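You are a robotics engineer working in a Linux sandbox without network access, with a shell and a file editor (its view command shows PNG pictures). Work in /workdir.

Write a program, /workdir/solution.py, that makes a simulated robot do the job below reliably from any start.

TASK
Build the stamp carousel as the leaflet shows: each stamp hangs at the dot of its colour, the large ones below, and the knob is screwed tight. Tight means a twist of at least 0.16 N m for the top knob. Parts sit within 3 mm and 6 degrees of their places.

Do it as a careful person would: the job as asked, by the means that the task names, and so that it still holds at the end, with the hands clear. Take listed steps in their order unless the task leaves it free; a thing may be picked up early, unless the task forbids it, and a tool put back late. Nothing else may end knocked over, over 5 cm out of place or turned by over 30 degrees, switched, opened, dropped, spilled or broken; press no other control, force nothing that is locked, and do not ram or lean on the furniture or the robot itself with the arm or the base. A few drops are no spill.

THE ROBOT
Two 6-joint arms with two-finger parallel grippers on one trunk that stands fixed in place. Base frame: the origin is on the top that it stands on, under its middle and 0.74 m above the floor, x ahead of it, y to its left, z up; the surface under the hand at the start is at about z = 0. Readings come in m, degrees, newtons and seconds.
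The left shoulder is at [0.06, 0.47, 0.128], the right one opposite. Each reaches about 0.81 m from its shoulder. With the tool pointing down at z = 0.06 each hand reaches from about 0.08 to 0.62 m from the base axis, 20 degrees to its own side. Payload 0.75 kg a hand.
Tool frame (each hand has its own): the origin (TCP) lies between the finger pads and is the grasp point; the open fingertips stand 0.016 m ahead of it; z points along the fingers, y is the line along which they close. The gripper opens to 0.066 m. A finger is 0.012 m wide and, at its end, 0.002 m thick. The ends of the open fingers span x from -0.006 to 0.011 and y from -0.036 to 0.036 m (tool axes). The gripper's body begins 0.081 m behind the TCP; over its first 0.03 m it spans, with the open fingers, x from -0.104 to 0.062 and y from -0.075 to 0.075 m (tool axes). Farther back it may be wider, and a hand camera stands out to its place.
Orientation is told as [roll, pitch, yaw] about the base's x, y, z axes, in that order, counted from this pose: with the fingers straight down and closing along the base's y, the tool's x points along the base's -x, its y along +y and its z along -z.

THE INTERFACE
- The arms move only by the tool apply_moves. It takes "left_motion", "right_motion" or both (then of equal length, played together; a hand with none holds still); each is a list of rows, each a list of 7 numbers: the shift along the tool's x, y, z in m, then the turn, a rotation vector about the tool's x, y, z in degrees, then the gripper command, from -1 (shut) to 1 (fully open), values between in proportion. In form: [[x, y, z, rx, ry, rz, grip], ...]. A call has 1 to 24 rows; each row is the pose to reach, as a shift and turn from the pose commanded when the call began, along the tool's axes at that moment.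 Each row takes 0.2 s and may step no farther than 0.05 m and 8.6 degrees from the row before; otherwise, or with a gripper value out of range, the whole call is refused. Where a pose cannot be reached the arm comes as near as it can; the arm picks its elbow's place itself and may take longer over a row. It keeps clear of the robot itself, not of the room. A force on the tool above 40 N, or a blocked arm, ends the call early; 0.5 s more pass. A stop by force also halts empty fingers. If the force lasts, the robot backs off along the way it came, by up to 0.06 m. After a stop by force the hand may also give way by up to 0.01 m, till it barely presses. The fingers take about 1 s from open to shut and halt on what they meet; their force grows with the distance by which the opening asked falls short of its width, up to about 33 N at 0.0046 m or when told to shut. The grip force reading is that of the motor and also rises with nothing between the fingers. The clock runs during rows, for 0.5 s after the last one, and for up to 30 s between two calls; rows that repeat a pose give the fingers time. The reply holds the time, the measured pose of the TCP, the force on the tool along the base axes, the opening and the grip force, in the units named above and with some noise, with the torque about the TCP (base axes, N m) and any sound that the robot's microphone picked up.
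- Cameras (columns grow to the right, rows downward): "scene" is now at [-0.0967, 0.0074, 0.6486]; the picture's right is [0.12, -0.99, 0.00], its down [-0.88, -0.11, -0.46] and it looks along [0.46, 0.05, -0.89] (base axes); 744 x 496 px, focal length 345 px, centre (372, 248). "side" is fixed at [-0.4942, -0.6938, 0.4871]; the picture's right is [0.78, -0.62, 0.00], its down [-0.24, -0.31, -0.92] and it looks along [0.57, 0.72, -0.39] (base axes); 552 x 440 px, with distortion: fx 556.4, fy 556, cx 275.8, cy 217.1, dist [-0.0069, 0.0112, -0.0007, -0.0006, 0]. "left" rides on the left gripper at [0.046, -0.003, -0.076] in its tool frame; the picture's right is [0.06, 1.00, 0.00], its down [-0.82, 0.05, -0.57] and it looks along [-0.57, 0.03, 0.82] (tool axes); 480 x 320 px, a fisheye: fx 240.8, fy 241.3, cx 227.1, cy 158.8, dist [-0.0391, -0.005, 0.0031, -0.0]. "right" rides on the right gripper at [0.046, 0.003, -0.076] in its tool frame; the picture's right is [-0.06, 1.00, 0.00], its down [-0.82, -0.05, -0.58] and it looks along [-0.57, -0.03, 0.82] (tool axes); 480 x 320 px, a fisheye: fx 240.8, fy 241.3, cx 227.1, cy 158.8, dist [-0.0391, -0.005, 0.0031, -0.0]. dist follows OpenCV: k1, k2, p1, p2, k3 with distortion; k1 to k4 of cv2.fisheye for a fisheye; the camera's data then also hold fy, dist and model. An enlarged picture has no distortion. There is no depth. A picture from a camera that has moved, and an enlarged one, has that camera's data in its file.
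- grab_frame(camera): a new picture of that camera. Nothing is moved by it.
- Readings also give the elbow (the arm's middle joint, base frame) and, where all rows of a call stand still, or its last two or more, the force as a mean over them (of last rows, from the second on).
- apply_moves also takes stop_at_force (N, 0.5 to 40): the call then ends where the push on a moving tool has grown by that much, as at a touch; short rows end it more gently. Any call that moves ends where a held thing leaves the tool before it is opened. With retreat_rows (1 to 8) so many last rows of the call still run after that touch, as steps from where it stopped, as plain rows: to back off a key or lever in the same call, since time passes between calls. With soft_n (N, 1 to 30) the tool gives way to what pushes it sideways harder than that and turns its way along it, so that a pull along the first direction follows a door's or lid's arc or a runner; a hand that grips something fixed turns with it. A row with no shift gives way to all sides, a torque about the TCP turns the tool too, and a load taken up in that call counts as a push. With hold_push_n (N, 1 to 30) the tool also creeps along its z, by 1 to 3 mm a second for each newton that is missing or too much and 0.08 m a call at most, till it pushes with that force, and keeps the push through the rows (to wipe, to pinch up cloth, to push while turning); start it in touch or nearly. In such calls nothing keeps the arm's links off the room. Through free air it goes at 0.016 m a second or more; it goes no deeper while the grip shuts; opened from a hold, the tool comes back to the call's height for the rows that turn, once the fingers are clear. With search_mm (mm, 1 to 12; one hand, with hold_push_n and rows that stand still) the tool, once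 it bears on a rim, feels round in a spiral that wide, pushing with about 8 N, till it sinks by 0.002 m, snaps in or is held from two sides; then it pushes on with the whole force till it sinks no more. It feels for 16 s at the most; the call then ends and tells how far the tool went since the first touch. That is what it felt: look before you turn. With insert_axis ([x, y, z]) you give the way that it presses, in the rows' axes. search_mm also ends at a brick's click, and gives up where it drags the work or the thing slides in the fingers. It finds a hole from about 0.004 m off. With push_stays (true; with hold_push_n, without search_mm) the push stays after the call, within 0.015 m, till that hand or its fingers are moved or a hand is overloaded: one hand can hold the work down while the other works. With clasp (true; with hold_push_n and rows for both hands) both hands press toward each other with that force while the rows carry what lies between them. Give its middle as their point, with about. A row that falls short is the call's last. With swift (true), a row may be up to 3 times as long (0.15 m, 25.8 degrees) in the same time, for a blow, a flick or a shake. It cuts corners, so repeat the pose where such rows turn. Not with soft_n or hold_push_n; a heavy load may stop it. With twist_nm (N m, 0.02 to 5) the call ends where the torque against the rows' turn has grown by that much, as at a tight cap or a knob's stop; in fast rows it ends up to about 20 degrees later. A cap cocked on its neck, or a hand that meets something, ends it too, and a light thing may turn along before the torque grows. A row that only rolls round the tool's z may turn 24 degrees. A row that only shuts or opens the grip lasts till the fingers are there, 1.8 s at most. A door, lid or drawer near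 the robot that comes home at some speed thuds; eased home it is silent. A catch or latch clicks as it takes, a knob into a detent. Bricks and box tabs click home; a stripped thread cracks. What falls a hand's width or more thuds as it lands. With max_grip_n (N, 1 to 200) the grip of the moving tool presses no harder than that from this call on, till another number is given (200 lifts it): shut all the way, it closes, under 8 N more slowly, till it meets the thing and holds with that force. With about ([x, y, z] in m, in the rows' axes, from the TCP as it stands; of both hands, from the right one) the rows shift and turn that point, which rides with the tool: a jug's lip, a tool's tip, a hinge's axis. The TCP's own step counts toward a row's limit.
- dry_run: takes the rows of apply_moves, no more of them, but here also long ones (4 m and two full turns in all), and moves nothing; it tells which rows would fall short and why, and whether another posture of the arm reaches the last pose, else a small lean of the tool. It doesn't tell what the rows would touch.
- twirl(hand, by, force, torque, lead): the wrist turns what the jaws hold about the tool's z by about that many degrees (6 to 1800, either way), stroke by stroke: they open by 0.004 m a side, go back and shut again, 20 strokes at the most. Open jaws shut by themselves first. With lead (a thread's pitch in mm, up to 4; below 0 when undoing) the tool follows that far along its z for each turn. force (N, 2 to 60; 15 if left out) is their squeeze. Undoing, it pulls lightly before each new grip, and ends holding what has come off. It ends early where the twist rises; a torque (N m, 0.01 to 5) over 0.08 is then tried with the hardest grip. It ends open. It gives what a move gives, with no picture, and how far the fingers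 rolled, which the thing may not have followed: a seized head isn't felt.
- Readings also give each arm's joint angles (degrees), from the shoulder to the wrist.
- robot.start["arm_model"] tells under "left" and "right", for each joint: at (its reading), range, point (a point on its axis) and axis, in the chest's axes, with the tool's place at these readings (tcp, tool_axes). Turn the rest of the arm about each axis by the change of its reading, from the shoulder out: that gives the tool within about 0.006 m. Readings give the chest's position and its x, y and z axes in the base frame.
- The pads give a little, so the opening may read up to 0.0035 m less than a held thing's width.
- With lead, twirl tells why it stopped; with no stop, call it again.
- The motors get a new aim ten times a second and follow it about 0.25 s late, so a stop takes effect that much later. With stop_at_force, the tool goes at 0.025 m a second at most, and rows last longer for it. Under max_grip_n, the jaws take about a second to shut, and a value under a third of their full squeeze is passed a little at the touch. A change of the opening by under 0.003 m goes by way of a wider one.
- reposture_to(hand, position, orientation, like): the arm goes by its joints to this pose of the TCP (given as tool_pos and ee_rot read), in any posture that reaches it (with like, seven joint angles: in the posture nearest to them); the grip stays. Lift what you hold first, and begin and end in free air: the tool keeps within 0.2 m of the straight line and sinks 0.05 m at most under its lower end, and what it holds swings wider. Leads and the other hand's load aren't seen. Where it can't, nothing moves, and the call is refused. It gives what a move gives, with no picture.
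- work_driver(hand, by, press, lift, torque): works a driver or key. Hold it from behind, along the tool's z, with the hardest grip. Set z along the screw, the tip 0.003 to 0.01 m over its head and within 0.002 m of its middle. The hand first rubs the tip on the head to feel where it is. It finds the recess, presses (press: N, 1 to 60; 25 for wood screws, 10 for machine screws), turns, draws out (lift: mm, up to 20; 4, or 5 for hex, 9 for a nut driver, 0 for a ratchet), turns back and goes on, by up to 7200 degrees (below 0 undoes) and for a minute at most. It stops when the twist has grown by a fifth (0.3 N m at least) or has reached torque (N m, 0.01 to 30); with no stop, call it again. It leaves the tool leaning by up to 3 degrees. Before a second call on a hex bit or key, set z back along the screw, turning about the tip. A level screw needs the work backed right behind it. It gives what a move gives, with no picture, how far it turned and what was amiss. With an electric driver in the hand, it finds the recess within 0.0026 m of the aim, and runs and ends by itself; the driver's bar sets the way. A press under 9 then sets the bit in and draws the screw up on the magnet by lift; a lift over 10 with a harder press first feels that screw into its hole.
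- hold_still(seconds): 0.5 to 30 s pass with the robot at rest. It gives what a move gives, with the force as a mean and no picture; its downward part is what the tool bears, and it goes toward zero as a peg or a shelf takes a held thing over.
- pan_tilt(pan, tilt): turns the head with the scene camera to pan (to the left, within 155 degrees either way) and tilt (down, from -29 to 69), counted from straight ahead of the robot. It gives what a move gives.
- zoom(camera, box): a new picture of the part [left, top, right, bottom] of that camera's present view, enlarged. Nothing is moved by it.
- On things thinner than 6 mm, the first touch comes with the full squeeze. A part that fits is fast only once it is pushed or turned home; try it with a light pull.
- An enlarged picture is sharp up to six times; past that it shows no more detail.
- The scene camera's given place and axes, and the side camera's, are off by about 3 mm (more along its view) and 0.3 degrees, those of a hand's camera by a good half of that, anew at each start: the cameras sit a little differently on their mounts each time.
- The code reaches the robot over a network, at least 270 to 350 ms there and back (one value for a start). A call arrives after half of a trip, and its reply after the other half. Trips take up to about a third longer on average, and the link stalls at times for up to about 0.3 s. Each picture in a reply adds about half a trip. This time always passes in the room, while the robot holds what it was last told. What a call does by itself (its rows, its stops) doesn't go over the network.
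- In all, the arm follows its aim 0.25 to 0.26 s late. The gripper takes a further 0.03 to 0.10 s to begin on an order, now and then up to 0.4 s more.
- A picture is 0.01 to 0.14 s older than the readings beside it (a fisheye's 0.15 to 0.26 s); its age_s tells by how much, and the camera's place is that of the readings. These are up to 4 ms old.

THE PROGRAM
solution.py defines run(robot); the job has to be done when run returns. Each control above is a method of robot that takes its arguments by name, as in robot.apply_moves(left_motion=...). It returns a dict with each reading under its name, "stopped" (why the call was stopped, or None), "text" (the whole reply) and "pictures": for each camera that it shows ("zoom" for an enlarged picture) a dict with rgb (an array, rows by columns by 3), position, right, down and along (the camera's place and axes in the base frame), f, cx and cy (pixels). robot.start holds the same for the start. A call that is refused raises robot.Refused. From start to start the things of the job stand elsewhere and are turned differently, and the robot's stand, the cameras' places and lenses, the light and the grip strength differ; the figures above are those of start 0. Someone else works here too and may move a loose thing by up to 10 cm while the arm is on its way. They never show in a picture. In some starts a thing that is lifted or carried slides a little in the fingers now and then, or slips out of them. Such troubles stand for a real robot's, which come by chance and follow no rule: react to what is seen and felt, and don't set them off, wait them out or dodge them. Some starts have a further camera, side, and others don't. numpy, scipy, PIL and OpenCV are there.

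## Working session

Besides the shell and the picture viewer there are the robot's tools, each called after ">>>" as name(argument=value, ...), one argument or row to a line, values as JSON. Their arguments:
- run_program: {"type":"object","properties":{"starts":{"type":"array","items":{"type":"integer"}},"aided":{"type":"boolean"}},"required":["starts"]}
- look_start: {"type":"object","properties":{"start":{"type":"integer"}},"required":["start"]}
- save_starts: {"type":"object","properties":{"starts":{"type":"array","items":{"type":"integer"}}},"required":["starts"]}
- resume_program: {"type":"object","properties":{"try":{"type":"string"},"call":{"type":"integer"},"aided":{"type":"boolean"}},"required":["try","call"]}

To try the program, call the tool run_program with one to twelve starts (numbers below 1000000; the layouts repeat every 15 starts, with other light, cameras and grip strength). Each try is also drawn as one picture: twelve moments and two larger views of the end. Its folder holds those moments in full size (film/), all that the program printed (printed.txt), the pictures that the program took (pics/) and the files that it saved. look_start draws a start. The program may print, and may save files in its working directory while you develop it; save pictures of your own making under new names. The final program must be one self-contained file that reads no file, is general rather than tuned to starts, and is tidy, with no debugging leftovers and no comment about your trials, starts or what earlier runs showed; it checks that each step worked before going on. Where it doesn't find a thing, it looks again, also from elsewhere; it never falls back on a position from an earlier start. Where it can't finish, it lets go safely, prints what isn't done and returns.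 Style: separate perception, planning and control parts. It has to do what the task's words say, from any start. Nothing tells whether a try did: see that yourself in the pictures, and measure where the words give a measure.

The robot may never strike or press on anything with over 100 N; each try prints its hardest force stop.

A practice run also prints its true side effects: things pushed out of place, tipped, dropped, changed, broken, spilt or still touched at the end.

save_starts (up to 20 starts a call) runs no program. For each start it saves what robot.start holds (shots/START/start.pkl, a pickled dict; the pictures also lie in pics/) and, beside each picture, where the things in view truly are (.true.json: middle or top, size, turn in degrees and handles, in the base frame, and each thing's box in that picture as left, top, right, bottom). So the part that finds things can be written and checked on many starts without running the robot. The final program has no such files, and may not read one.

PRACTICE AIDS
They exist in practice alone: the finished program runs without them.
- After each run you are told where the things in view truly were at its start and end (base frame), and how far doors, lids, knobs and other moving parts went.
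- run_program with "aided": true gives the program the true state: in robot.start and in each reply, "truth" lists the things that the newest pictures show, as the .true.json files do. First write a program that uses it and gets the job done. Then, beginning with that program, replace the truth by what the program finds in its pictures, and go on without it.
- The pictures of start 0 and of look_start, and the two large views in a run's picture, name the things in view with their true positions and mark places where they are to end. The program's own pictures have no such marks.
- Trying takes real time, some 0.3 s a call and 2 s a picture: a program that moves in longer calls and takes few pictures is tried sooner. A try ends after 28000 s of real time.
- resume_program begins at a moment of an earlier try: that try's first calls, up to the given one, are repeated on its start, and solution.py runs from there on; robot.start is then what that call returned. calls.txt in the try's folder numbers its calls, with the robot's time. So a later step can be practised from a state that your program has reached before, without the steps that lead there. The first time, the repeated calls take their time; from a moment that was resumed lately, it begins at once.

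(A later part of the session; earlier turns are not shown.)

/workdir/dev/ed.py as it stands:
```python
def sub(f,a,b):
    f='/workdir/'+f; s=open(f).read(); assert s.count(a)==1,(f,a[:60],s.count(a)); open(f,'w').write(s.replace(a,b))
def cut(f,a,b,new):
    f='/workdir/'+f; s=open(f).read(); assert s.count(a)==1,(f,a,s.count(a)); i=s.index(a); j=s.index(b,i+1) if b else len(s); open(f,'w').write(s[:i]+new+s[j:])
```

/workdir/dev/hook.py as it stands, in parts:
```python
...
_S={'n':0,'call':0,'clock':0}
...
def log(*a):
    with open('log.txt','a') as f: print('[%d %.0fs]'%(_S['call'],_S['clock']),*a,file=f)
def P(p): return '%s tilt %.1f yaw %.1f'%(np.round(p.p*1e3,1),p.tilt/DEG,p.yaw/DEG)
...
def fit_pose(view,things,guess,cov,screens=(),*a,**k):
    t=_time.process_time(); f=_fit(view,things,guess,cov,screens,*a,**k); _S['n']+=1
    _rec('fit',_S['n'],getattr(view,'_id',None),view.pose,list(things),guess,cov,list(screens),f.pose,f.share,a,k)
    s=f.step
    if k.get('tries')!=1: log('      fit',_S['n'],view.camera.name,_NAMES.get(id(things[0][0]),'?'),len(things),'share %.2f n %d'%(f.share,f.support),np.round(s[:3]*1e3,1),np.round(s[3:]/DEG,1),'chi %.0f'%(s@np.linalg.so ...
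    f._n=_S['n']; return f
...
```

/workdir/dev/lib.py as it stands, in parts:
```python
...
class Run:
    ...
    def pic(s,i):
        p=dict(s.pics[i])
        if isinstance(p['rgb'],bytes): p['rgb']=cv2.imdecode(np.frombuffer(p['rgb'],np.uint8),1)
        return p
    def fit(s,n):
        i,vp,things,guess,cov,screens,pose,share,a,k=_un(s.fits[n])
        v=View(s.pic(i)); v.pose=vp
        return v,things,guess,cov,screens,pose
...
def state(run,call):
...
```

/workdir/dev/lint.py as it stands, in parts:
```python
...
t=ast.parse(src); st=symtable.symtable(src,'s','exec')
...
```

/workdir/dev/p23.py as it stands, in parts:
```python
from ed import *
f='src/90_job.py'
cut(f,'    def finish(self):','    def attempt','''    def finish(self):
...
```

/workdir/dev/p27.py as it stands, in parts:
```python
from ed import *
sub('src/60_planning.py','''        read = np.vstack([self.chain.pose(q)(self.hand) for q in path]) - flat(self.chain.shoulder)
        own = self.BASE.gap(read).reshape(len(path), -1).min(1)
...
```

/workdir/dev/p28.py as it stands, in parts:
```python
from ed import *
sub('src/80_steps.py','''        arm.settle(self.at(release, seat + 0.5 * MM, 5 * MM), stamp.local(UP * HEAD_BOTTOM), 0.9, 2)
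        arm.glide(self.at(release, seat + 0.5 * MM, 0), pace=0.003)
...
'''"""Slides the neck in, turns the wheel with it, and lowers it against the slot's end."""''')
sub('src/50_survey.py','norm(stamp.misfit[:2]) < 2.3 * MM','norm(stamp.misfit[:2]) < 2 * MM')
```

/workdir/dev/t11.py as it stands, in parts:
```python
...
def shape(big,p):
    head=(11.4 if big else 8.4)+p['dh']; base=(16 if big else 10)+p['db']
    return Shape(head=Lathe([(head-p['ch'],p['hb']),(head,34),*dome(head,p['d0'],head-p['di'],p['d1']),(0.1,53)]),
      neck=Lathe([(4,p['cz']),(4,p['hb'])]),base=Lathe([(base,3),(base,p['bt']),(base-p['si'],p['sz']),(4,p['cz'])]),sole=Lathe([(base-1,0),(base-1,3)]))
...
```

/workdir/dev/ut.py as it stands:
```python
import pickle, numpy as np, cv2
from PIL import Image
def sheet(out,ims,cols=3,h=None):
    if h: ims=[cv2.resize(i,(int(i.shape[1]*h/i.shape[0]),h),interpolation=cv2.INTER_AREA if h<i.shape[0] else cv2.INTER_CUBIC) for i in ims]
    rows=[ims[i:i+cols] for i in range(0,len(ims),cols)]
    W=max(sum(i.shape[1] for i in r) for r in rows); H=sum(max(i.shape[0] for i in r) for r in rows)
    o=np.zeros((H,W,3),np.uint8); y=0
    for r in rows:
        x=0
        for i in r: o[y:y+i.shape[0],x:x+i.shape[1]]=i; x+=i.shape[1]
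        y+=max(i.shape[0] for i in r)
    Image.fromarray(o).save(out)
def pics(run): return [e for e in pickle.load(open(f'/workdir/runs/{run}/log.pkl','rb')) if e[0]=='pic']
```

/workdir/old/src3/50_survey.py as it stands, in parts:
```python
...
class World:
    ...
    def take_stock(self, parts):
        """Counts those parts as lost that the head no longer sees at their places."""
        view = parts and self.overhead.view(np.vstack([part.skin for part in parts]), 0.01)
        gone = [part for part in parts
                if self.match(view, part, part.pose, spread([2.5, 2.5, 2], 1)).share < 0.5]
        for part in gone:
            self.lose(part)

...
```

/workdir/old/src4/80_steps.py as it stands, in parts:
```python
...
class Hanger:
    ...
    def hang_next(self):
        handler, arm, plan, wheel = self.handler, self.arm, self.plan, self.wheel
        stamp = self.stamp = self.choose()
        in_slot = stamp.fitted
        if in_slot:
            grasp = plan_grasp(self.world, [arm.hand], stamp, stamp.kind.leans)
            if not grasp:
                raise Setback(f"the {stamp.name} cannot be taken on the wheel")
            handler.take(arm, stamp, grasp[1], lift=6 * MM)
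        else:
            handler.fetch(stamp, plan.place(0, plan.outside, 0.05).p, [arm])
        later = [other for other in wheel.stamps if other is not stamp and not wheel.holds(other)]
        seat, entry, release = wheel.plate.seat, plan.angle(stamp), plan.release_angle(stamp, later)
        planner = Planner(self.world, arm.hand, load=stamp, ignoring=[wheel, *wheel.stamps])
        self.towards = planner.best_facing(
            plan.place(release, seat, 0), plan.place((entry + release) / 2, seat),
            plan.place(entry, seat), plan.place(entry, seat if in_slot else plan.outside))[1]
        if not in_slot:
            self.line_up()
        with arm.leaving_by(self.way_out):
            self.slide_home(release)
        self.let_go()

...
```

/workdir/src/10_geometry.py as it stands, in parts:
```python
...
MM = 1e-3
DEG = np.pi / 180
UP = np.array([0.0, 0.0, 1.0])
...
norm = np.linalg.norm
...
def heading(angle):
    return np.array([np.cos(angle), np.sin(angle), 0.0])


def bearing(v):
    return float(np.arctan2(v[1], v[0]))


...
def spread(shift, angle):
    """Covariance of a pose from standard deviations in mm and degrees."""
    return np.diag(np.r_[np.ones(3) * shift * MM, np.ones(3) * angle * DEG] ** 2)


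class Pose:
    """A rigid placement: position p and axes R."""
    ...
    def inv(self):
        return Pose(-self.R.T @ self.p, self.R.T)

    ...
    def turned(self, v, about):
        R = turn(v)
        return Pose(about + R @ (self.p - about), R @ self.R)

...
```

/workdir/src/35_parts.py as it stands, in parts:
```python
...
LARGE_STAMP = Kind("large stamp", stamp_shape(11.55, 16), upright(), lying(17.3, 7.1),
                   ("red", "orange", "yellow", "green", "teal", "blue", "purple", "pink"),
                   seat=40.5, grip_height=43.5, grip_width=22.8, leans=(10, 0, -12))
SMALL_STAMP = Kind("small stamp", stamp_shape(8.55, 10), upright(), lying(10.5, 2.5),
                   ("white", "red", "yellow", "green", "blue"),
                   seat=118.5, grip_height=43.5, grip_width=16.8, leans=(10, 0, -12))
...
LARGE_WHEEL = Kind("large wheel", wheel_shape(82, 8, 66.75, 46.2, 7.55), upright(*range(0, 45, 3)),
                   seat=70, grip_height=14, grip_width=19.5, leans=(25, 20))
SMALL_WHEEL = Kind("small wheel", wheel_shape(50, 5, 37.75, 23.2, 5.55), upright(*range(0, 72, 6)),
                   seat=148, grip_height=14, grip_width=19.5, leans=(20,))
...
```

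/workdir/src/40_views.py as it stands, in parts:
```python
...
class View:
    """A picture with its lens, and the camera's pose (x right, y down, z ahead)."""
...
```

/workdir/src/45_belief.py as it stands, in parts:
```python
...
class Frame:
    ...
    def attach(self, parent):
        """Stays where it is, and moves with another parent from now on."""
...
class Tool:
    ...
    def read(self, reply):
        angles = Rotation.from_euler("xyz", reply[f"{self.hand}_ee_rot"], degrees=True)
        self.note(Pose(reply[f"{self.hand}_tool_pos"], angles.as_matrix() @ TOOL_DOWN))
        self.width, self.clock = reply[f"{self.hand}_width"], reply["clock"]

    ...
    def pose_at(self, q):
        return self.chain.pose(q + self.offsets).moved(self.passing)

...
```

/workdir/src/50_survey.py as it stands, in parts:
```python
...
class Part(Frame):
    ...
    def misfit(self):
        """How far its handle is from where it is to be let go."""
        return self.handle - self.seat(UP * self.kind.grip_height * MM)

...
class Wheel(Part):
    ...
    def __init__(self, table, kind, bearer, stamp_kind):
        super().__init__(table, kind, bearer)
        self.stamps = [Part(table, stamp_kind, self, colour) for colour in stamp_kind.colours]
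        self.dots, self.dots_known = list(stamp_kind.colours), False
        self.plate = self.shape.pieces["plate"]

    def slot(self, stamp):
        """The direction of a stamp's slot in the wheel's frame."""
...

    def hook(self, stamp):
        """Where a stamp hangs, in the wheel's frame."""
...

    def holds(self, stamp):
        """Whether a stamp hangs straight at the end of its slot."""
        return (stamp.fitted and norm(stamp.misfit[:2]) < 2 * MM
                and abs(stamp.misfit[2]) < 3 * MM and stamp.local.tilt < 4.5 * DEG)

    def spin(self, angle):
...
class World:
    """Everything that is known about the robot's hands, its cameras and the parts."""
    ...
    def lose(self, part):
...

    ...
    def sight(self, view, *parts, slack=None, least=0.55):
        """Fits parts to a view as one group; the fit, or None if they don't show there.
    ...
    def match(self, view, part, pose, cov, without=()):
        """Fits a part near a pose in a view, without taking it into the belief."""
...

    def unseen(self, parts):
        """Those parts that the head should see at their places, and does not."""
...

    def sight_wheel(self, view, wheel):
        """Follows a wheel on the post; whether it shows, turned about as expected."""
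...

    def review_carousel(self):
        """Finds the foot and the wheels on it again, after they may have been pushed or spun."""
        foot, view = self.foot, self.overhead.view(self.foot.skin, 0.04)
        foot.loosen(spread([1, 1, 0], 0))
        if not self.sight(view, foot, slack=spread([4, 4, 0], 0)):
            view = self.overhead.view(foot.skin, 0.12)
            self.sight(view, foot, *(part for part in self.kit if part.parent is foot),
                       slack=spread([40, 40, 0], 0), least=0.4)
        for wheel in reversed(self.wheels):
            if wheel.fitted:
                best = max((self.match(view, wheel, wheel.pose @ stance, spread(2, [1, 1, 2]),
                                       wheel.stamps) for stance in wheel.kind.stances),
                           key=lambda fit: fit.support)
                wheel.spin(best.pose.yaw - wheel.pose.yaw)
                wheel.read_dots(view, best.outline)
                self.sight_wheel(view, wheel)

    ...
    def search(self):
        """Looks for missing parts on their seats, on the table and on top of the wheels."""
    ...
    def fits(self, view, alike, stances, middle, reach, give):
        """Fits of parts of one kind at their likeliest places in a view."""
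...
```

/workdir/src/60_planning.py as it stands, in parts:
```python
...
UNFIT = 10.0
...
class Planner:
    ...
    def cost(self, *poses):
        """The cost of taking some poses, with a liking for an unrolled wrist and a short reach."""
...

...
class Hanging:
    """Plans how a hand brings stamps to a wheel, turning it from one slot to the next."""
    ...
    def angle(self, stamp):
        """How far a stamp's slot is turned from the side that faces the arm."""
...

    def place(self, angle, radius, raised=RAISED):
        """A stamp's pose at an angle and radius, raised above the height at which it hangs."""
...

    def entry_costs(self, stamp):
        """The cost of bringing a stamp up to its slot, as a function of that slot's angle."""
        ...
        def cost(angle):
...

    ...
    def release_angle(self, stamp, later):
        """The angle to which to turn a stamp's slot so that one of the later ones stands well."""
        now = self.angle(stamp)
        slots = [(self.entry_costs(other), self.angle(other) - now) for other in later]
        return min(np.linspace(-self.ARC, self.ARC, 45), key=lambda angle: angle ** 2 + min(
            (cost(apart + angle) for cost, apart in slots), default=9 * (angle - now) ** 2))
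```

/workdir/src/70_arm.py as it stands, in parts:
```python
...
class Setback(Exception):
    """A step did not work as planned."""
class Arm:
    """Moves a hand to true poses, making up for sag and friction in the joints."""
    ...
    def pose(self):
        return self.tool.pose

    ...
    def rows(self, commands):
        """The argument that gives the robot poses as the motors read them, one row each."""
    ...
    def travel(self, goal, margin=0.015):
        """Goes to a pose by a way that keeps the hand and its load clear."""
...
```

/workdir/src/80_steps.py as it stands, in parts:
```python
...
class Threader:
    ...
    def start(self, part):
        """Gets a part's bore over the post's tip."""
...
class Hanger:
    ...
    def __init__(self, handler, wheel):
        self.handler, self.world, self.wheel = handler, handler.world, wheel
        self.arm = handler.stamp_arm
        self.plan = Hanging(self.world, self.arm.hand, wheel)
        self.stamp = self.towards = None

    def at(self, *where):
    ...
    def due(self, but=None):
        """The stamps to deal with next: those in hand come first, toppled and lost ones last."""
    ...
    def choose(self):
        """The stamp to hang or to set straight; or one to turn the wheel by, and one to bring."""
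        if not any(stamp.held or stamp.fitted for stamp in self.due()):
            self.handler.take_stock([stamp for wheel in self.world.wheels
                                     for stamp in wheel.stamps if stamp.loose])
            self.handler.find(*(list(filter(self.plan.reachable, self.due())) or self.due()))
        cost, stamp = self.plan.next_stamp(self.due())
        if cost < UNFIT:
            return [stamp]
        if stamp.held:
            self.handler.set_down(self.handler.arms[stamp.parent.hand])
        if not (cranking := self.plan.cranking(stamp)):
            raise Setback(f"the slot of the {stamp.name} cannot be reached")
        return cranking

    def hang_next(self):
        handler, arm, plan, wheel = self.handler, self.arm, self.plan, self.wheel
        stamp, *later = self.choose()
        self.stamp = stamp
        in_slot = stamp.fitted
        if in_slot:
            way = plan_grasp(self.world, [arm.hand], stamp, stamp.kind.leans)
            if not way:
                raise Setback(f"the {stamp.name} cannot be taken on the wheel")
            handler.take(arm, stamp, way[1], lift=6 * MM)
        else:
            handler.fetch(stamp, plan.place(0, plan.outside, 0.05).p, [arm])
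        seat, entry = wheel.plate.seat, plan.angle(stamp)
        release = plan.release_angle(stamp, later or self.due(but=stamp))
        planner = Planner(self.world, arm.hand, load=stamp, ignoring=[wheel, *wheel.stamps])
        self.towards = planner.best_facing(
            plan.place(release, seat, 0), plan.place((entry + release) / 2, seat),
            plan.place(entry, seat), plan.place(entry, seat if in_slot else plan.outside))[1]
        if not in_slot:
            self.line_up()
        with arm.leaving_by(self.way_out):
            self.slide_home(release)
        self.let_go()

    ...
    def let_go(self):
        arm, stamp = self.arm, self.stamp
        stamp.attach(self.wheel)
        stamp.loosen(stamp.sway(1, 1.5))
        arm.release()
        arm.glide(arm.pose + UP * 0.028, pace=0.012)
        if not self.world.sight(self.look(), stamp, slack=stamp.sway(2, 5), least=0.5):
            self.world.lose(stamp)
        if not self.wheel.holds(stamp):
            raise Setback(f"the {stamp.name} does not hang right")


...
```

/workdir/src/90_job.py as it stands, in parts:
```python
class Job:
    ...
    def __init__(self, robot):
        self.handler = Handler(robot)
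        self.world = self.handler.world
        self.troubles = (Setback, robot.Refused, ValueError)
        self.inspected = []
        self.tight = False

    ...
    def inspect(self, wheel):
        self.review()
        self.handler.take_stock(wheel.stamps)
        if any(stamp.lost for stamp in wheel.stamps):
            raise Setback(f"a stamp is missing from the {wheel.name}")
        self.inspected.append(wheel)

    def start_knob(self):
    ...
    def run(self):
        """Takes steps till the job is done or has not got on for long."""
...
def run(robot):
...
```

```bash
cd /workdir/dev; cat > t27.py <<'EOF'
from lib import *
K,S=(SMALL_WHEEL,SMALL_STAMP) if sys.argv[1]=='s' else (LARGE_WHEEL,LARGE_STAMP); pl=K.shape.pieces['plate']
for name in sys.argv[2:]:
    R=Run(name); done=set(); print(name)
    for n in sorted(R.fits):
        i=R.fits[n][0]
        if i in done or R.fits[n][2][0][0].get('n')!=('SMALL' if K is SMALL_WHEEL else 'LARGE')+'_WHEEL' or R.kw[i]['camera']=='scene': continue
        done.add(i); v,things,guess,cov,screens,pose=R.fit(n); W=pose@things[0][1]
        if abs(W.p[2]-K.seat*MM)>.004: continue
        out=['          ']*pl.slots
        for k,(sh,p) in enumerate(screens):
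            l=W.inv()(p.p)
            if sh is S.shape and abs(l[2]+.029)<.0028 and abs(norm(l[:2])-pl.seat)<.003:
                j=round(bearing(l)/(2*np.pi/pl.slots))%pl.slots; d=heading(j*2*np.pi/pl.slots)
                g=W@Pose(d*pl.seat-UP*.029)
                f=fit_pose(v,[(sh,Pose())],g,spread([1.5,1.5,.1],.1),[s for m,s in enumerate(screens) if m!=k]+[(K.shape,W)])
                if f.support>20: out[j]='%5.1f(%3d)'%((W.inv()(f.pose.p)@d)*1e3,f.support)
        print(i,R.kw[i]['camera'][0],'yaw %4.0f'%(W.yaw/DEG),*out)
EOF
python3 t27.py s 030_start68 031_start68 030_start70
```

```text
030_start68
332 r yaw   13                                                       
335 r yaw    9                                                       
340 r yaw    8                                                       
352 r yaw    8                                   37.1( 41)           
355 r yaw  -64                                                       
359 r yaw  -65                                   38.3( 43)  37.3( 72)
370 r yaw  -64                                              36.6( 25)
373 r yaw -135                                              38.0( 32)
377 r yaw -137  37.1( 91)                                   37.9( 46)
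391 r yaw -137  36.9( 40)                                            
394 r yaw  153  37.6( 32)                                   39.2( 25)
398 r yaw  151  37.3( 51)  37.0( 94)                                 
409 r yaw  151             36.9( 44)                                 
412 r yaw  150             37.1( 50)             39.6( 38)           
417 r yaw  152             37.1( 65)  37.0( 98)  39.5( 53)           
436 l yaw  152  37.5( 35)                        39.6( 44)           
437 l yaw  152  37.4( 31)                        39.6( 45)           
445 l yaw  152  37.5( 65)  37.4( 41)  37.2( 33)  39.6( 47)  39.3( 76)
449 l yaw  152  37.5( 66)  37.2( 64)             39.9( 21)           
455 l yaw  152  37.5( 65)  37.2( 64)             39.9( 20)  39.4( 25)
461 l yaw  152  37.5( 67)  37.3( 62)             39.9( 21)           
466 l yaw  152  37.6( 66)  37.3( 58)             39.9( 23)           
472 l yaw  152  37.6( 66)  37.2( 59)             40.0( 23)  39.5( 22)
479 l yaw  152  37.6( 65)  37.2( 63)             39.9( 24)  39.4( 21)
484 l yaw  152  37.6( 66)  37.3( 63)             39.9( 26)           
493 l yaw  152  37.6( 66)  37.2( 61)             40.0( 24)  39.4( 20)
502 l yaw  152  37.7( 65)  37.3( 63)             39.9( 26)  39.6( 21)
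510 l yaw  152  37.7( 68)  37.3( 58)             39.9( 25)           
031_start68
333 r yaw   13                                                       
339 r yaw    9                                                       
343 r yaw    9                                   37.3( 61)           
355 r yaw    8                                   36.9( 41)           
362 r yaw  -64                                   38.4( 31)           
366 r yaw  -64                                   38.3( 45)  37.3( 73)
378 r yaw  -64                                              36.7( 25)
385 r yaw -136                                   39.3( 25)  37.7( 32)
389 r yaw -139  37.0( 89)                                   37.5( 44)
402 r yaw -139  36.9( 37)                                            
409 r yaw  152  37.4( 32)                                   38.3( 28)
413 r yaw  152  37.3( 46)  37.0( 97)                                 
428 r yaw  152             37.0( 44)             39.7( 38)           
434 r yaw  150             37.1( 56)             39.4( 39)           
440 r yaw  151             37.1( 58)  37.0( 91)  39.3( 59)           
030_start70
324 l yaw   72                                                       
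340 r yaw   71                                                       
343 r yaw   73                                                       
347 r yaw   76                                   37.1( 97)           
370 r yaw   77                                   37.2( 67)           
373 r yaw  145                                                       
378 r yaw  145                        37.3( 67)                      
389 r yaw  145                        37.0( 32)                      
392 r yaw -141                        37.9( 36)  38.1( 24)           
397 r yaw -140             37.1( 97)  37.8( 57)                      
408 r yaw -140             37.1( 32)                                 
411 r yaw  -70             38.4( 36)  39.1( 28)                      
415 r yaw  -68  37.0( 99)  38.0( 58)                                 
426 r yaw  -68  37.0( 33)                        38.1( 59)           
429 r yaw  -66  37.1( 47)             39.1( 22)  38.0( 39)           
434 r yaw  -67  37.2( 51)                        37.7( 63)  37.0( 99)
452 l yaw  -66             38.1( 37)  38.5( 21)  38.0( 37)           
453 l yaw  -66             38.0( 37)             38.0( 36)           
462 r yaw  -67  37.0( 56)  38.1( 47)  39.2( 30)  38.0( 52)  37.1( 69)
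466 r yaw  -67  37.2( 65)  38.2( 67)  38.9( 31)                      
472 r yaw  -67  37.3( 66)  38.1( 72)  38.9( 33)                      
477 r yaw  -67  37.3( 63)  38.2( 66)  39.0( 30)  38.1( 21)           
482 r yaw  -67  37.3( 63)  38.2( 71)  39.1( 32)  38.1( 22)           
489 r yaw  -67  37.3( 66)  38.2( 67)  39.1( 29)  38.1( 22)           
495 r yaw  -67  37.3( 63)  38.2( 71)  39.1( 30)                      
501 r yaw  -67  37.3( 62)  38.2( 68)  39.1( 28)  38.2( 22)           
507 r yaw  -67  37.3( 61)  38.2( 70)  39.2( 31)  38.1( 24)           
517 r yaw  -67  37.2( 60)  38.3( 68)  39.2( 24)  38.2( 24)           
526 r yaw  -67  37.2( 64)  38.3( 70)  39.2( 30)  38.1( 24)           
```

```bash
cd /workdir/dev; cat > p29.py <<'EOF'
from ed import *
sub('src/50_survey.py','''        return (stamp.fitted and norm(stamp.misfit[:2]) < 2 * MM
                and abs(stamp.misfit[2]) < 3 * MM and stamp.local.tilt < 4.5 * DEG)
''','''        return (stamp.fitted and stamp.misfit @ self.pose.R @ self.slot(stamp) < 1.2 * MM
                and norm(stamp.misfit) < 3 * MM and stamp.local.tilt < 4.5 * DEG)
''')
sub('src/50_survey.py','''    def review_carousel(self):''','''    def measure_stamps(self, wheel):
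        """Sees from the head how far each stamp has crept along its slot, or that it is gone."""
        view = self.overhead.view(wheel.skin, 0.015)
        self.sight_wheel(view, wheel)
        for stamp in wheel.stamps:
            stamp.place(wheel, Pose(wheel.hook(stamp)), spread([2, 2, 0.1], 0.1))
            if not self.sight(view, stamp) and self.unseen([stamp]):
                self.lose(stamp)

    def review_carousel(self):''')
sub('src/90_job.py','''        self.handler.take_stock(wheel.stamps)
        if any(stamp.lost for stamp in wheel.stamps):
            raise Setback(f"a stamp is missing from the {wheel.name}")
        self.inspected.append(wheel)
''','''        self.world.measure_stamps(wheel)
        if all(map(wheel.holds, wheel.stamps)):
            self.inspected.append(wheel)
''')
cut('src/60_planning.py','        now = self.angle(stamp)\n',None,'''        now = self.angle(stamp)
        slots = [(self.entry_costs(other), self.angle(other) - now) for other in later]
        if not slots:
            return now
        return min(np.linspace(-self.ARC, self.ARC, 45),
                   key=lambda angle: angle ** 2 + min(cost(apart + angle) for cost, apart in slots))


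''')
sub('src/80_steps.py','''        self.arm = handler.stamp_arm
        self.plan = Hanging(self.world, self.arm.hand, wheel)
        self.stamp = self.towards = None
''','''        self.plans = {arm: Hanging(self.world, hand, wheel) for hand, arm in handler.arms.items()}
        self.arm = handler.stamp_arm
        self.stamp = self.towards = None

    @property
    def plan(self):
        return self.plans[self.arm]
''')
sub('src/80_steps.py','''"""The stamp to hang or to set straight; or one to turn the wheel by, and one to bring."""''',
'''"""The stamp to take, and those whose slots it is to bring round; it may change the arm."""''')
sub('src/80_steps.py','''        if cost < UNFIT:
            return [stamp]
        if stamp.held:''','''        if cost < UNFIT:
            return [stamp, *(other for other in self.due(but=stamp) if not other.fitted)]
        if stamp.fitted:
            self.arm = min(self.plans, key=lambda arm: abs(self.plans[arm].angle(stamp)))
            return [stamp]
        if stamp.held:''')
sub('src/80_steps.py','''        handler, arm, plan, wheel = self.handler, self.arm, self.plan, self.wheel
        stamp, *later = self.choose()
''','''        stamp, *later = self.choose()
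        handler, arm, plan, wheel = self.handler, self.arm, self.plan, self.wheel
''')
sub('src/80_steps.py','plan.release_angle(stamp, later or self.due(but=stamp))','plan.release_angle(stamp, later)')
sub('src/80_steps.py','''        stamp.attach(self.wheel)
''','''        stamp.attach(self.wheel)
        stamp.local = stamp.local + UP * -stamp.misfit[2]
''')
EOF
python3 p29.py; cd ..; python3 dev/lint.py | tail -2; cd dev; cat > t28.py <<'EOF'
from lib import *
import re
for d in sorted(glob.glob('/workdir/runs/030_*')):
    R=Run(d.split('/')[-1]); L=open(d+'/log.txt').read()
    for nm in ('large','small'):
        c=int(re.findall(r'\[(\d+) \d+s\] == inspect '+nm,L)[-1]); c2=int(re.search(r'== inspect %s.*?\[(\d+) \d+s\] == '%nm,L,re.S)[1])
        w=state(R,c2).world; wh=getattr(w,nm+'_wheel')
        def view(*a):
            v=View(R.pic(c2),w.overhead); v.pose=w.overhead.pose; return v
        w.overhead.view=view
        w.measure_stamps(wh)
        T=R.calls[c2][2]['truth']; W=[t for t in T if nm+' wheel' in t['name']][0]
        tr=np.array([norm((np.array(s['centre'])-W['centre'])[:2])*1e3 for s in T if nm+' stamp' in s['name']])
        r=np.array([(s.misfit@wh.pose.R@wh.slot(s)+wh.plate.seat)*1e3 for s in wh.stamps])
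        print(d[-2:],r.round(1),'true',tr.round(1),[s.colour for s in wh.stamps if not wh.holds(s)])
EOF
python3 t28.py
```

```text
defs unused []
long []
63 [66.6 66.6 66.3 66.4 66.5 66.7 67.3 66.9] true [65.9 66.2 65.9 66.2 66.7 67.2 66.9 66. ] []
63 [37.3 37.9 39.2 38.3 37.2] true [37.3 37.1 38.3] ['yellow']
64 [66.6 66.9 66.9 67.1 67.1 66.5 66.2 66.3] true [66.  66.7 67.2 67.2 66.9 66.4 66.  65. ] []
64 [38.7 37.9 37.3 37.5 38.6] true [39.3 38.  36.8] []
65 [66.9 67.6 66.3 66.6 66.9 66.7 66.7 66.5] true [66.6 68.4 66.3 66.3 66.6 65.5 65.7 65.5] []
65 [39.  38.5 37.3 37.5 38.4] true [40.  39.1 37. ] ['white']
66 [66.6 66.5 66.4 66.5 66.6 66.8 67.  66.7] true [66.4 66.6 66.4 66.6 65.6 66.6 66.4 66.6] []
66 [37.3 38.4 39.1 38.2 37.3] true [37.2 38.2 38.8] ['yellow']
67 [66.9 66.5 66.6 66.6 66.5 66.7 66.8 66.5] true [67.  66.5 66.4 66.6 66.2 66.6 67.  66.6] []
67 [38.9 38.6 37.2 37.7 38.3] true [39.3 38.8 36.4] []
68 [66.3 67.4 66.6 68.2 66.7 66.9 66.2 66.3] true [66.5 68.  66.3 68.5 66.3 65.7 65.5 65.7] ['green']
68 [39.5 39.2 37.6 37.3 37.3] true [40.4 38.6 36.2] ['white', 'red']
69 [66.6 66.9 66.3 66.6 66.5 66.6 66.9 67.1] true [67.1 67.3 66.  65.3 66.6 65.7 66.6 67.5] []
69 [39.3 37.2 37.5 37.8 39.5] true [39.4 37.5 37.1] ['white', 'blue']
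70 [66.9 67.1 66.8 67.1 66.7 66.6 66.2 66.3] true [66.1 66.3 66.5 67.1 66.3 66.3 66.1 66.3] []
70 [38.6 38.1 37.3 37.8 38.3] true [39.1 37.7 36.9] []
71 [67.  66.6 67.3 66.8 66.6 66.8 67.3 67.2] true [67.8 66.6 67.  65.6 65.8 65.9 67.2 67.7] []
71 [39.2 38.  37.3 37.4 38.3] true [39.6 38.  36.4] ['white']
72 [66.2 66.3 66.3 66.6 66.6 66.9 66.8 67.4] true [66.9 66.7 65.5 65.7 65.5 66.2 66.4 67.9] []
72 [37.2 38.6 39.1 38.1 37.3] true [38.  38.5 38.5] ['yellow']
```

```bash
cd /workdir/dev; cat > p30.py <<'EOF'
from ed import *
sub('src/50_survey.py','''        return (stamp.fitted and stamp.misfit @ self.pose.R @ self.slot(stamp) < 1.2 * MM
                and norm(stamp.misfit) < 3 * MM and stamp.local.tilt < 4.5 * DEG)
''','''        return (stamp.fitted and stamp not in self.crept and norm(stamp.misfit[:2]) < 2.3 * MM
                and abs(stamp.misfit[2]) < 3 * MM and stamp.local.tilt < 4.5 * DEG)
''')
sub('src/50_survey.py','''        self.plate = self.shape.pieces["plate"]
''','''        self.plate = self.shape.pieces["plate"]
        self.crept = set()
''')
cut('src/50_survey.py','    def measure_stamps(self, wheel):','    def review_carousel','''    def measure_creep(self, wheel):
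        """Notes the stamps that have crept outwards in their slots while the wheel was turned."""
        view = self.overhead.view(wheel.skin, 0.015)
        self.sight_wheel(view, wheel)
        for stamp in filter(wheel.holds, wheel.stamps):
            stamp.place(wheel, Pose(wheel.hook(stamp)), spread([2, 2, 0.1], 0.1))
            if self.sight(view, stamp) and stamp.misfit @ wheel.pose.R @ wheel.slot(stamp) > MM:
                wheel.crept.add(stamp)

''')
sub('src/90_job.py','''        self.world.measure_stamps(wheel)
''','''        self.handler.take_stock(wheel.stamps)
        if wheel not in self.measured:
            self.world.measure_creep(wheel)
            self.measured.append(wheel)
''')
sub('src/90_job.py','''        self.inspected = []
''','''        self.measured, self.inspected = [], []
''')
sub('src/80_steps.py','''        if in_slot:
            way =''','''        if in_slot:
            wheel.crept.discard(stamp)
            way =''')
EOF
python3 p30.py; cd ..; python3 dev/lint.py | tail -2
cat > dev/e15.py <<'EOF'


def experiment(job):
    m=World.measure_creep
    def f(w,wheel): m(w,wheel); wheel.crept|=set(wheel.stamps)
    World.measure_creep=f
    job.run()
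EOF
./mk dev/e15.py
```

```text
defs unused []
long []
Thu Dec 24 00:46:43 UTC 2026
```

>>> run_program(
  starts=[63,66,68,69],
  aided=true,
)

```text
start 63: the program ran to its end; ended at 1159 s after 775 calls; force stops 0; side effects: none; picture: runs/032_start63/film.png
truly, at the start (base frame, m): carousel foot middle [0.131, 0.017, 0.09], turned -82.0 degrees; short sleeve middle [0.211, 0.17, 0.032], turned -81.0 degrees; large wheel middle [0.137, 0.286, 0.018], turned -56.0 degrees; large stamp middle [0.137, -0.195, 0.035], turned -84.0 degrees; large stamp middle [0.014, -0.266, 0.035], turned -84.0 degrees; large stamp middle [0.084, -0.318, 0.035], turned -84.0 degrees; large stamp middle [0.196, -0.13, 0.035], turned -84.0 degrees; large stamp middle [0.067, -0.143, 0.035], turned -84.0 degrees; large stamp middle [0.208, -0.247, 0.035], turned -84.0 degrees; large stamp middle [0.008, -0.207, 0.035], turned -84.0 degrees; large stamp middle [0.143, -0.253, 0.035], turned -84.0 degrees; long sleeve middle [0.15, 0.159, 0.037], turned -81.0 degrees; small wheel middle [0.035, 0.176, 0.018], turned -56.0 degrees; small stamp middle [0.019, -0.324, 0.035], turned -84.0 degrees; small stamp middle [0.073, -0.201, 0.035], turned -84.0 degrees; small stamp middle [0.002, -0.149, 0.035], turned -84.0 degrees
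truly, at the end (base frame, m): carousel foot middle [0.131, 0.017, 0.09], turned -82.0 degrees; short sleeve middle [0.132, 0.018, 0.046], turned -98.0 degrees; large wheel middle [0.131, 0.017, 0.08], turned -127.0 degrees; large stamp middle [0.078, 0.056, 0.069], turned 149.0 degrees; large stamp middle [0.066, 0.008, 0.069], turned -171.0 degrees; large stamp middle [0.092, -0.036, 0.069], turned -86.0 degrees; large stamp middle [0.141, -0.048, 0.069], turned -79.0 degrees; large stamp middle [0.184, -0.023, 0.069], turned -38.0 degrees; large stamp middle [0.197, 0.026, 0.069], turned 39.0 degrees; large stamp middle [0.171, 0.07, 0.069], turned 8.0 degrees; large stamp middle [0.122, 0.082, 0.069], turned 97.0 degrees; long sleeve middle [0.131, 0.017, 0.119], turned -105.0 degrees; small wheel middle [0.131, 0.017, 0.158], turned 108.0 degrees; small stamp middle [0.167, 0.028, 0.147], turned 82.0 degrees; small stamp middle [0.132, 0.054, 0.147], turned 89.0 degrees; small stamp middle [0.096, 0.028, 0.147], turned -145.0 degrees
The carousel is built, its knob tight.

start 66: the program ran to its end; ended at 1076 s after 720 calls; force stops 0; side effects: none; picture: runs/032_start66/film.png
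truly, at the start (base frame, m): carousel foot middle [0.145, -0.037, 0.09], turned -83.0 degrees; short sleeve middle [0.199, 0.141, 0.032], turned -92.0 degrees; large wheel middle [0.147, 0.269, 0.018], turned -67.0 degrees; large stamp middle [0.154, -0.229, 0.035], turned -92.0 degrees; large stamp middle [0.022, -0.283, 0.035], turned -92.0 degrees; large stamp middle [0.085, -0.344, 0.035], turned -92.0 degrees; large stamp middle [0.221, -0.173, 0.035], turned -92.0 degrees; large stamp middle [0.091, -0.168, 0.035], turned -92.0 degrees; large stamp middle [0.217, -0.29, 0.035], turned -92.0 degrees; large stamp middle [0.024, -0.224, 0.035], turned -92.0 degrees; large stamp middle [0.152, -0.287, 0.035], turned -92.0 degrees; long sleeve middle [0.137, 0.141, 0.037], turned -92.0 degrees; small wheel middle [0.026, 0.178, 0.018], turned -67.0 degrees; small stamp middle [0.02, -0.341, 0.035], turned -92.0 degrees; small stamp middle [0.089, -0.227, 0.035], turned -92.0 degrees; small stamp middle [0.026, -0.166, 0.035], turned -92.0 degrees
truly, at the end (base frame, m): carousel foot middle [0.145, -0.038, 0.09], turned -85.0 degrees; short sleeve middle [0.146, -0.038, 0.046], turned -102.0 degrees; large wheel middle [0.145, -0.038, 0.08], turned -177.0 degrees; large stamp middle [0.141, 0.028, 0.069], turned 103.0 degrees; large stamp middle [0.096, 0.006, 0.069], turned 146.0 degrees; large stamp middle [0.079, -0.042, 0.069], turned 60.0 degrees; large stamp middle [0.101, -0.087, 0.069], turned -73.0 degrees; large stamp middle [0.149, -0.104, 0.069], turned -122.0 degrees; large stamp middle [0.195, -0.082, 0.069], turned -44.0 degrees; large stamp middle [0.211, -0.035, 0.069], turned -46.0 degrees; large stamp middle [0.189, 0.011, 0.069], turned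 35.0 degrees; long sleeve middle [0.145, -0.038, 0.119], turned -106.0 degrees; small wheel middle [0.145, -0.039, 0.158], turned 94.0 degrees; small stamp middle [0.182, -0.036, 0.147], turned -29.0 degrees; small stamp middle [0.154, -0.003, 0.147], turned 64.0 degrees; small stamp middle [0.114, -0.02, 0.147], turned -161.0 degrees
The carousel is built, its knob tight.

start 68: the program ran to its end; ended at 1111 s after 736 calls; force stops 0; side effects: none; picture: runs/032_start68/film.png
truly, at the start (base frame, m): carousel foot middle [0.173, 0.015, 0.09], turned -81.0 degrees; short sleeve middle [0.213, 0.153, 0.032], turned -85.0 degrees; large wheel middle [0.146, 0.274, 0.018], turned -60.0 degrees; large stamp middle [0.128, -0.205, 0.035], turned -84.0 degrees; large stamp middle [0.004, -0.275, 0.035], turned -84.0 degrees; large stamp middle [0.074, -0.327, 0.035], turned -84.0 degrees; large stamp middle [0.187, -0.14, 0.035], turned -84.0 degrees; large stamp middle [0.058, -0.153, 0.035], turned -84.0 degrees; large stamp middle [0.198, -0.257, 0.035], turned -84.0 degrees; large stamp middle [-0.002, -0.217, 0.035], turned -84.0 degrees; large stamp middle [0.133, -0.263, 0.035], turned -84.0 degrees; long sleeve middle [0.152, 0.146, 0.037], turned -85.0 degrees; small wheel middle [0.037, 0.17, 0.018], turned -60.0 degrees; small stamp middle [0.01, -0.334, 0.035], turned -84.0 degrees; small stamp middle [0.063, -0.211, 0.035], turned -84.0 degrees; small stamp middle [-0.007, -0.159, 0.035], turned -84.0 degrees
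truly, at the end (base frame, m): carousel foot middle [0.172, 0.016, 0.09], turned -82.0 degrees; short sleeve middle [0.173, 0.016, 0.046], turned -103.0 degrees; large wheel middle [0.173, 0.016, 0.08], turned 14.0 degrees; large stamp middle [0.188, -0.048, 0.069], turned -87.0 degrees; large stamp middle [0.229, -0.019, 0.069], turned -7.0 degrees; large stamp middle [0.237, 0.031, 0.069], turned 63.0 degrees; large stamp middle [0.207, 0.072, 0.069], turned 95.0 degrees; large stamp middle [0.157, 0.08, 0.069], turned 134.0 degrees; large stamp middle [0.116, 0.05, 0.069], turned -135.0 degrees; large stamp middle [0.108, 0.001, 0.069], turned -153.0 degrees; large stamp middle [0.138, -0.041, 0.069], turned -72.0 degrees; long sleeve middle [0.172, 0.016, 0.119], turned -91.0 degrees; small wheel middle [0.172, 0.016, 0.158], turned 167.0 degrees; small stamp middle [0.181, 0.052, 0.147], turned 43.0 degrees; small stamp middle [0.141, 0.035, 0.147], turned 107.0 degrees; small stamp middle [0.144, -0.008, 0.147], turned -106.0 degrees
The carousel is built, its knob tight.

start 69: the program ran to its end; ended at 1137 s after 749 calls; force stops 0; side effects: none; picture: runs/032_start69/film.png
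truly, at the start (base frame, m): carousel foot middle [0.16, -0.045, 0.09], turned -102.0 degrees; short sleeve middle [0.218, 0.176, 0.032], turned -80.0 degrees; large wheel middle [0.14, 0.291, 0.018], turned -55.0 degrees; large stamp middle [0.142, -0.23, 0.035], turned -90.0 degrees; large stamp middle [0.012, -0.289, 0.035], turned -90.0 degrees; large stamp middle [0.077, -0.347, 0.035], turned -90.0 degrees; large stamp middle [0.207, -0.172, 0.035], turned -90.0 degrees; large stamp middle [0.077, -0.172, 0.035], turned -90.0 degrees; large stamp middle [0.207, -0.289, 0.035], turned -90.0 degrees; large stamp middle [0.012, -0.23, 0.035], turned -90.0 degrees; large stamp middle [0.142, -0.289, 0.035], turned -90.0 degrees; long sleeve middle [0.157, 0.164, 0.037], turned -80.0 degrees; small wheel middle [0.041, 0.177, 0.018], turned -55.0 degrees; small stamp middle [0.012, -0.347, 0.035], turned -90.0 degrees; small stamp middle [0.077, -0.23, 0.035], turned -90.0 degrees; small stamp middle [0.012, -0.172, 0.035], turned -90.0 degrees
truly, at the end (base frame, m): carousel foot middle [0.16, -0.045, 0.09], turned -103.0 degrees; short sleeve middle [0.16, -0.045, 0.046], turned -98.0 degrees; large wheel middle [0.16, -0.045, 0.08], turned -125.0 degrees; large stamp middle [0.106, -0.006, 0.069], turned 153.0 degrees; large stamp middle [0.095, -0.057, 0.069], turned 136.0 degrees; large stamp middle [0.122, -0.1, 0.069], turned 0.0 degrees; large stamp middle [0.171, -0.11, 0.069], turned -79.0 degrees; large stamp middle [0.214, -0.083, 0.069], turned -42.0 degrees; large stamp middle [0.225, -0.034, 0.069], turned -16.0 degrees; large stamp middle [0.198, 0.009, 0.069], turned 19.0 degrees; large stamp middle [0.148, 0.021, 0.069], turned 99.0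 degrees; long sleeve middle [0.16, -0.045, 0.119], turned -88.0 degrees; small wheel middle [0.16, -0.045, 0.158], turned 162.0 degrees; small stamp middle [0.172, -0.009, 0.147], turned 7.0 degrees; small stamp middle [0.13, -0.023, 0.147], turned 117.0 degrees; small stamp middle [0.13, -0.067, 0.147], turned -129.0 degrees
Setback: the blue large stamp is not where it was
The carousel is built, its knob tight.
```

```bash
cd /workdir; grep -B7 -A12 "SETBACK" runs/030_start71/log.txt | grep -v " fit [0-9]* scene" | cut -c1-170; grep -l "slipped" runs/*/printed.txt | tr '\n' ' '; python3 - <<'EOF'
import re,glob,numpy as np
for f in sorted(glob.glob('runs/0[23][019]_*/log.txt')):
    last={}
    for l in open(f):
        m=re.match(r'\[(\d+) .*held (.*) (left|right) \[(.*?)\] \[(.*?)\]',l)
        if '-- take' in l: last={}
        if m:
            v=np.array(m[4].split(),float); p=last.get(m[2],np.zeros(3))
            if np.linalg.norm(v-p)>4: print(f[5:16],l.strip())
            last[m[2]]=v
EOF
```

```text
[300 461s]     glide miss [-0.9  0.1 -0.9] F [-1.1, 0.5, -5.6] w 18.8 load [ 43.1 170.1  29. ] tilt 0.2 yaw 69.1 err [ 4.2 -0.8 -0. ] true tilt 0
[301 461s]     seen foot scene [150.2 -14.5   0.2] tilt 0.1 yaw -0.0 err [7.1 1.5 0.7] true tilt 0
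[301 461s]     route [[43.0, 171.0, 54.0], [141.0, 36.0, 253.0]] worst [0.0, 0.0, 0.0] 0.8s
[303 466s]   >> apply_moves stopped in row 8 (left hand): the held thing left the tool; the commanded pose is now the measured one
[303 466s]   LOSE small wheel [ 88.5  72.3 129.5] tilt 0.6 yaw 76.6 no truth
[304 467s] SETBACK the small wheel slipped out of the left hand
[304 467s] == recover
[304 467s]     route [[88.0, 74.0, 155.0], [286.0, 364.0, 180.0]] worst [0.0, 0.0, 0.0] 0.5s
[306 472s]     travel left [286. 364. 180.] miss [ 0.9  1.2 -0.7] q [-24. -20. 120.  -2.  80.  -3.] F [4.8, -2.1, 1.5] w 35.0
[308 473s]     seen foot scene [150.3 -14.5   0.2] tilt 0.1 yaw -0.0 err [7.1 1.5 0.7] true tilt 0
[308 473s]     seen large wheel scene [150.1 -14.4  70.4] tilt 0.3 yaw -36.1 err [6.2 1.5 0.4] true tilt 0
[309 473s]     stock kn:392 0.89/94 whsm:393 0.88/129 resm:394 0.89/117 yesm:395 0.91/109 grsm:396 0.93/151 blsm:397 0.92/129
[310 473s]   found small wheel fit 399 0.85 [ 61.1 124.5   4.9] tilt 4.7 yaw 56.6 err [ 6.   2.8 -4.1] true tilt 10
[310 473s] == thread small wheel
runs/017_start16/printed.txt runs/017_start18/printed.txt runs/017_start24/printed.txt runs/017_start28/printed.txt runs/017_start29/printed.txt runs/017_start32/printed.txt runs/019_start30/printed.txt runs/019_start31/printed.txt runs/019_start33/printed.txt runs/019_start34/printed.txt runs/019_start35/printed.txt runs/019_start36/printed.txt runs/019_start37/printed.txt runs/019_start38/printed.txt runs/019_start39/printed.txt runs/019_start40/printed.txt runs/028_start1/printed.txt runs/028_start10/printed.txt runs/028_start2/printed.txt runs/028_start3/printed.txt runs/028_start4/printed.txt runs/028_start5/printed.txt runs/028_start6/printed.txt runs/028_start8/printed.txt runs/029_start58/printed.txt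 runs/030_start71/printed.txt 021_start47 [34 55s]     held short sleeve left [ 7.8 -0.2  5.7] [-32.4   1.5]
029_start54 [289 458s]     held long sleeve left [6.9 0.  9.2] [-26.5  -0.6]
029_start62 [319 463s]     held small wheel left [3.4 0.1 5. ] [-19.6  -0.4]
030_start70 [211 330s]     held purple large stamp right [1.1 0.2 6.8] [-9.7  0.4] err [5.7 2.5 0.7] true tilt 2
030_start71 [109 170s]     held orange large stamp right [1.  0.  3.8] [-9.7  0.1] err [2.5 2.6 2.1] true tilt 0
```

```bash
cd /workdir; cp -r src old/src7; cat > dev/e16.py <<'EOF'


def experiment(job):
    rng=np.random.default_rng(int(np.asarray(_S['robot'].start['left_wrist_force']).dot([1e3,1e4,1e5])+_S['robot'].start['left_tool_pos'][0]*1e7)%2**31)
    fate={p.name:(chance(p.name)>rng.random(),0.15+0.6*rng.random()) for p in job.world.kit}
    follow=Arm.follow; travel=Arm.travel; rows=Arm.rows; flag=[0]
    def tr(self,*a,**k):
        flag[0]=1
        try: return travel(self,*a,**k)
        finally: flag[0]=0
    def fo(self,path,**k):
        p=self.load
        if flag[0] and p and fate[p.name][0] and len(path)>2:
            n=int(fate[p.name][1]*len(path)); fate[p.name]=(0,0)
            log('  >> INJECT',p.name,P(self.tool.pose_at(path[n])@p.local))
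            def ro(self,c):
                r=rows(self,c)
                for x in r[self.hand+'_motion'][-3:]: x[6]=2*(p.kind.grip_width+6)/66-1
                return r
            Arm.rows=ro
            try: follow(self,path[:n+2])
            finally: Arm.rows=rows
        return follow(self,path,**k)
    Arm.follow=fo; Arm.travel=tr
    job.MOST_IDLE_STEPS=4
    while not job.world.small_wheel.fitted and fate is not None:
        left=job.steps_left
        job.__class__.steps_left=lambda s,f=job.__class__.steps_left: (x for x in f(s) if not s.world.small_wheel.fitted)
        job.run(); break
chance=lambda n: 'wheel' in n
EOF
./mk dev/e16.py
```

```text
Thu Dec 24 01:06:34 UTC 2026
```

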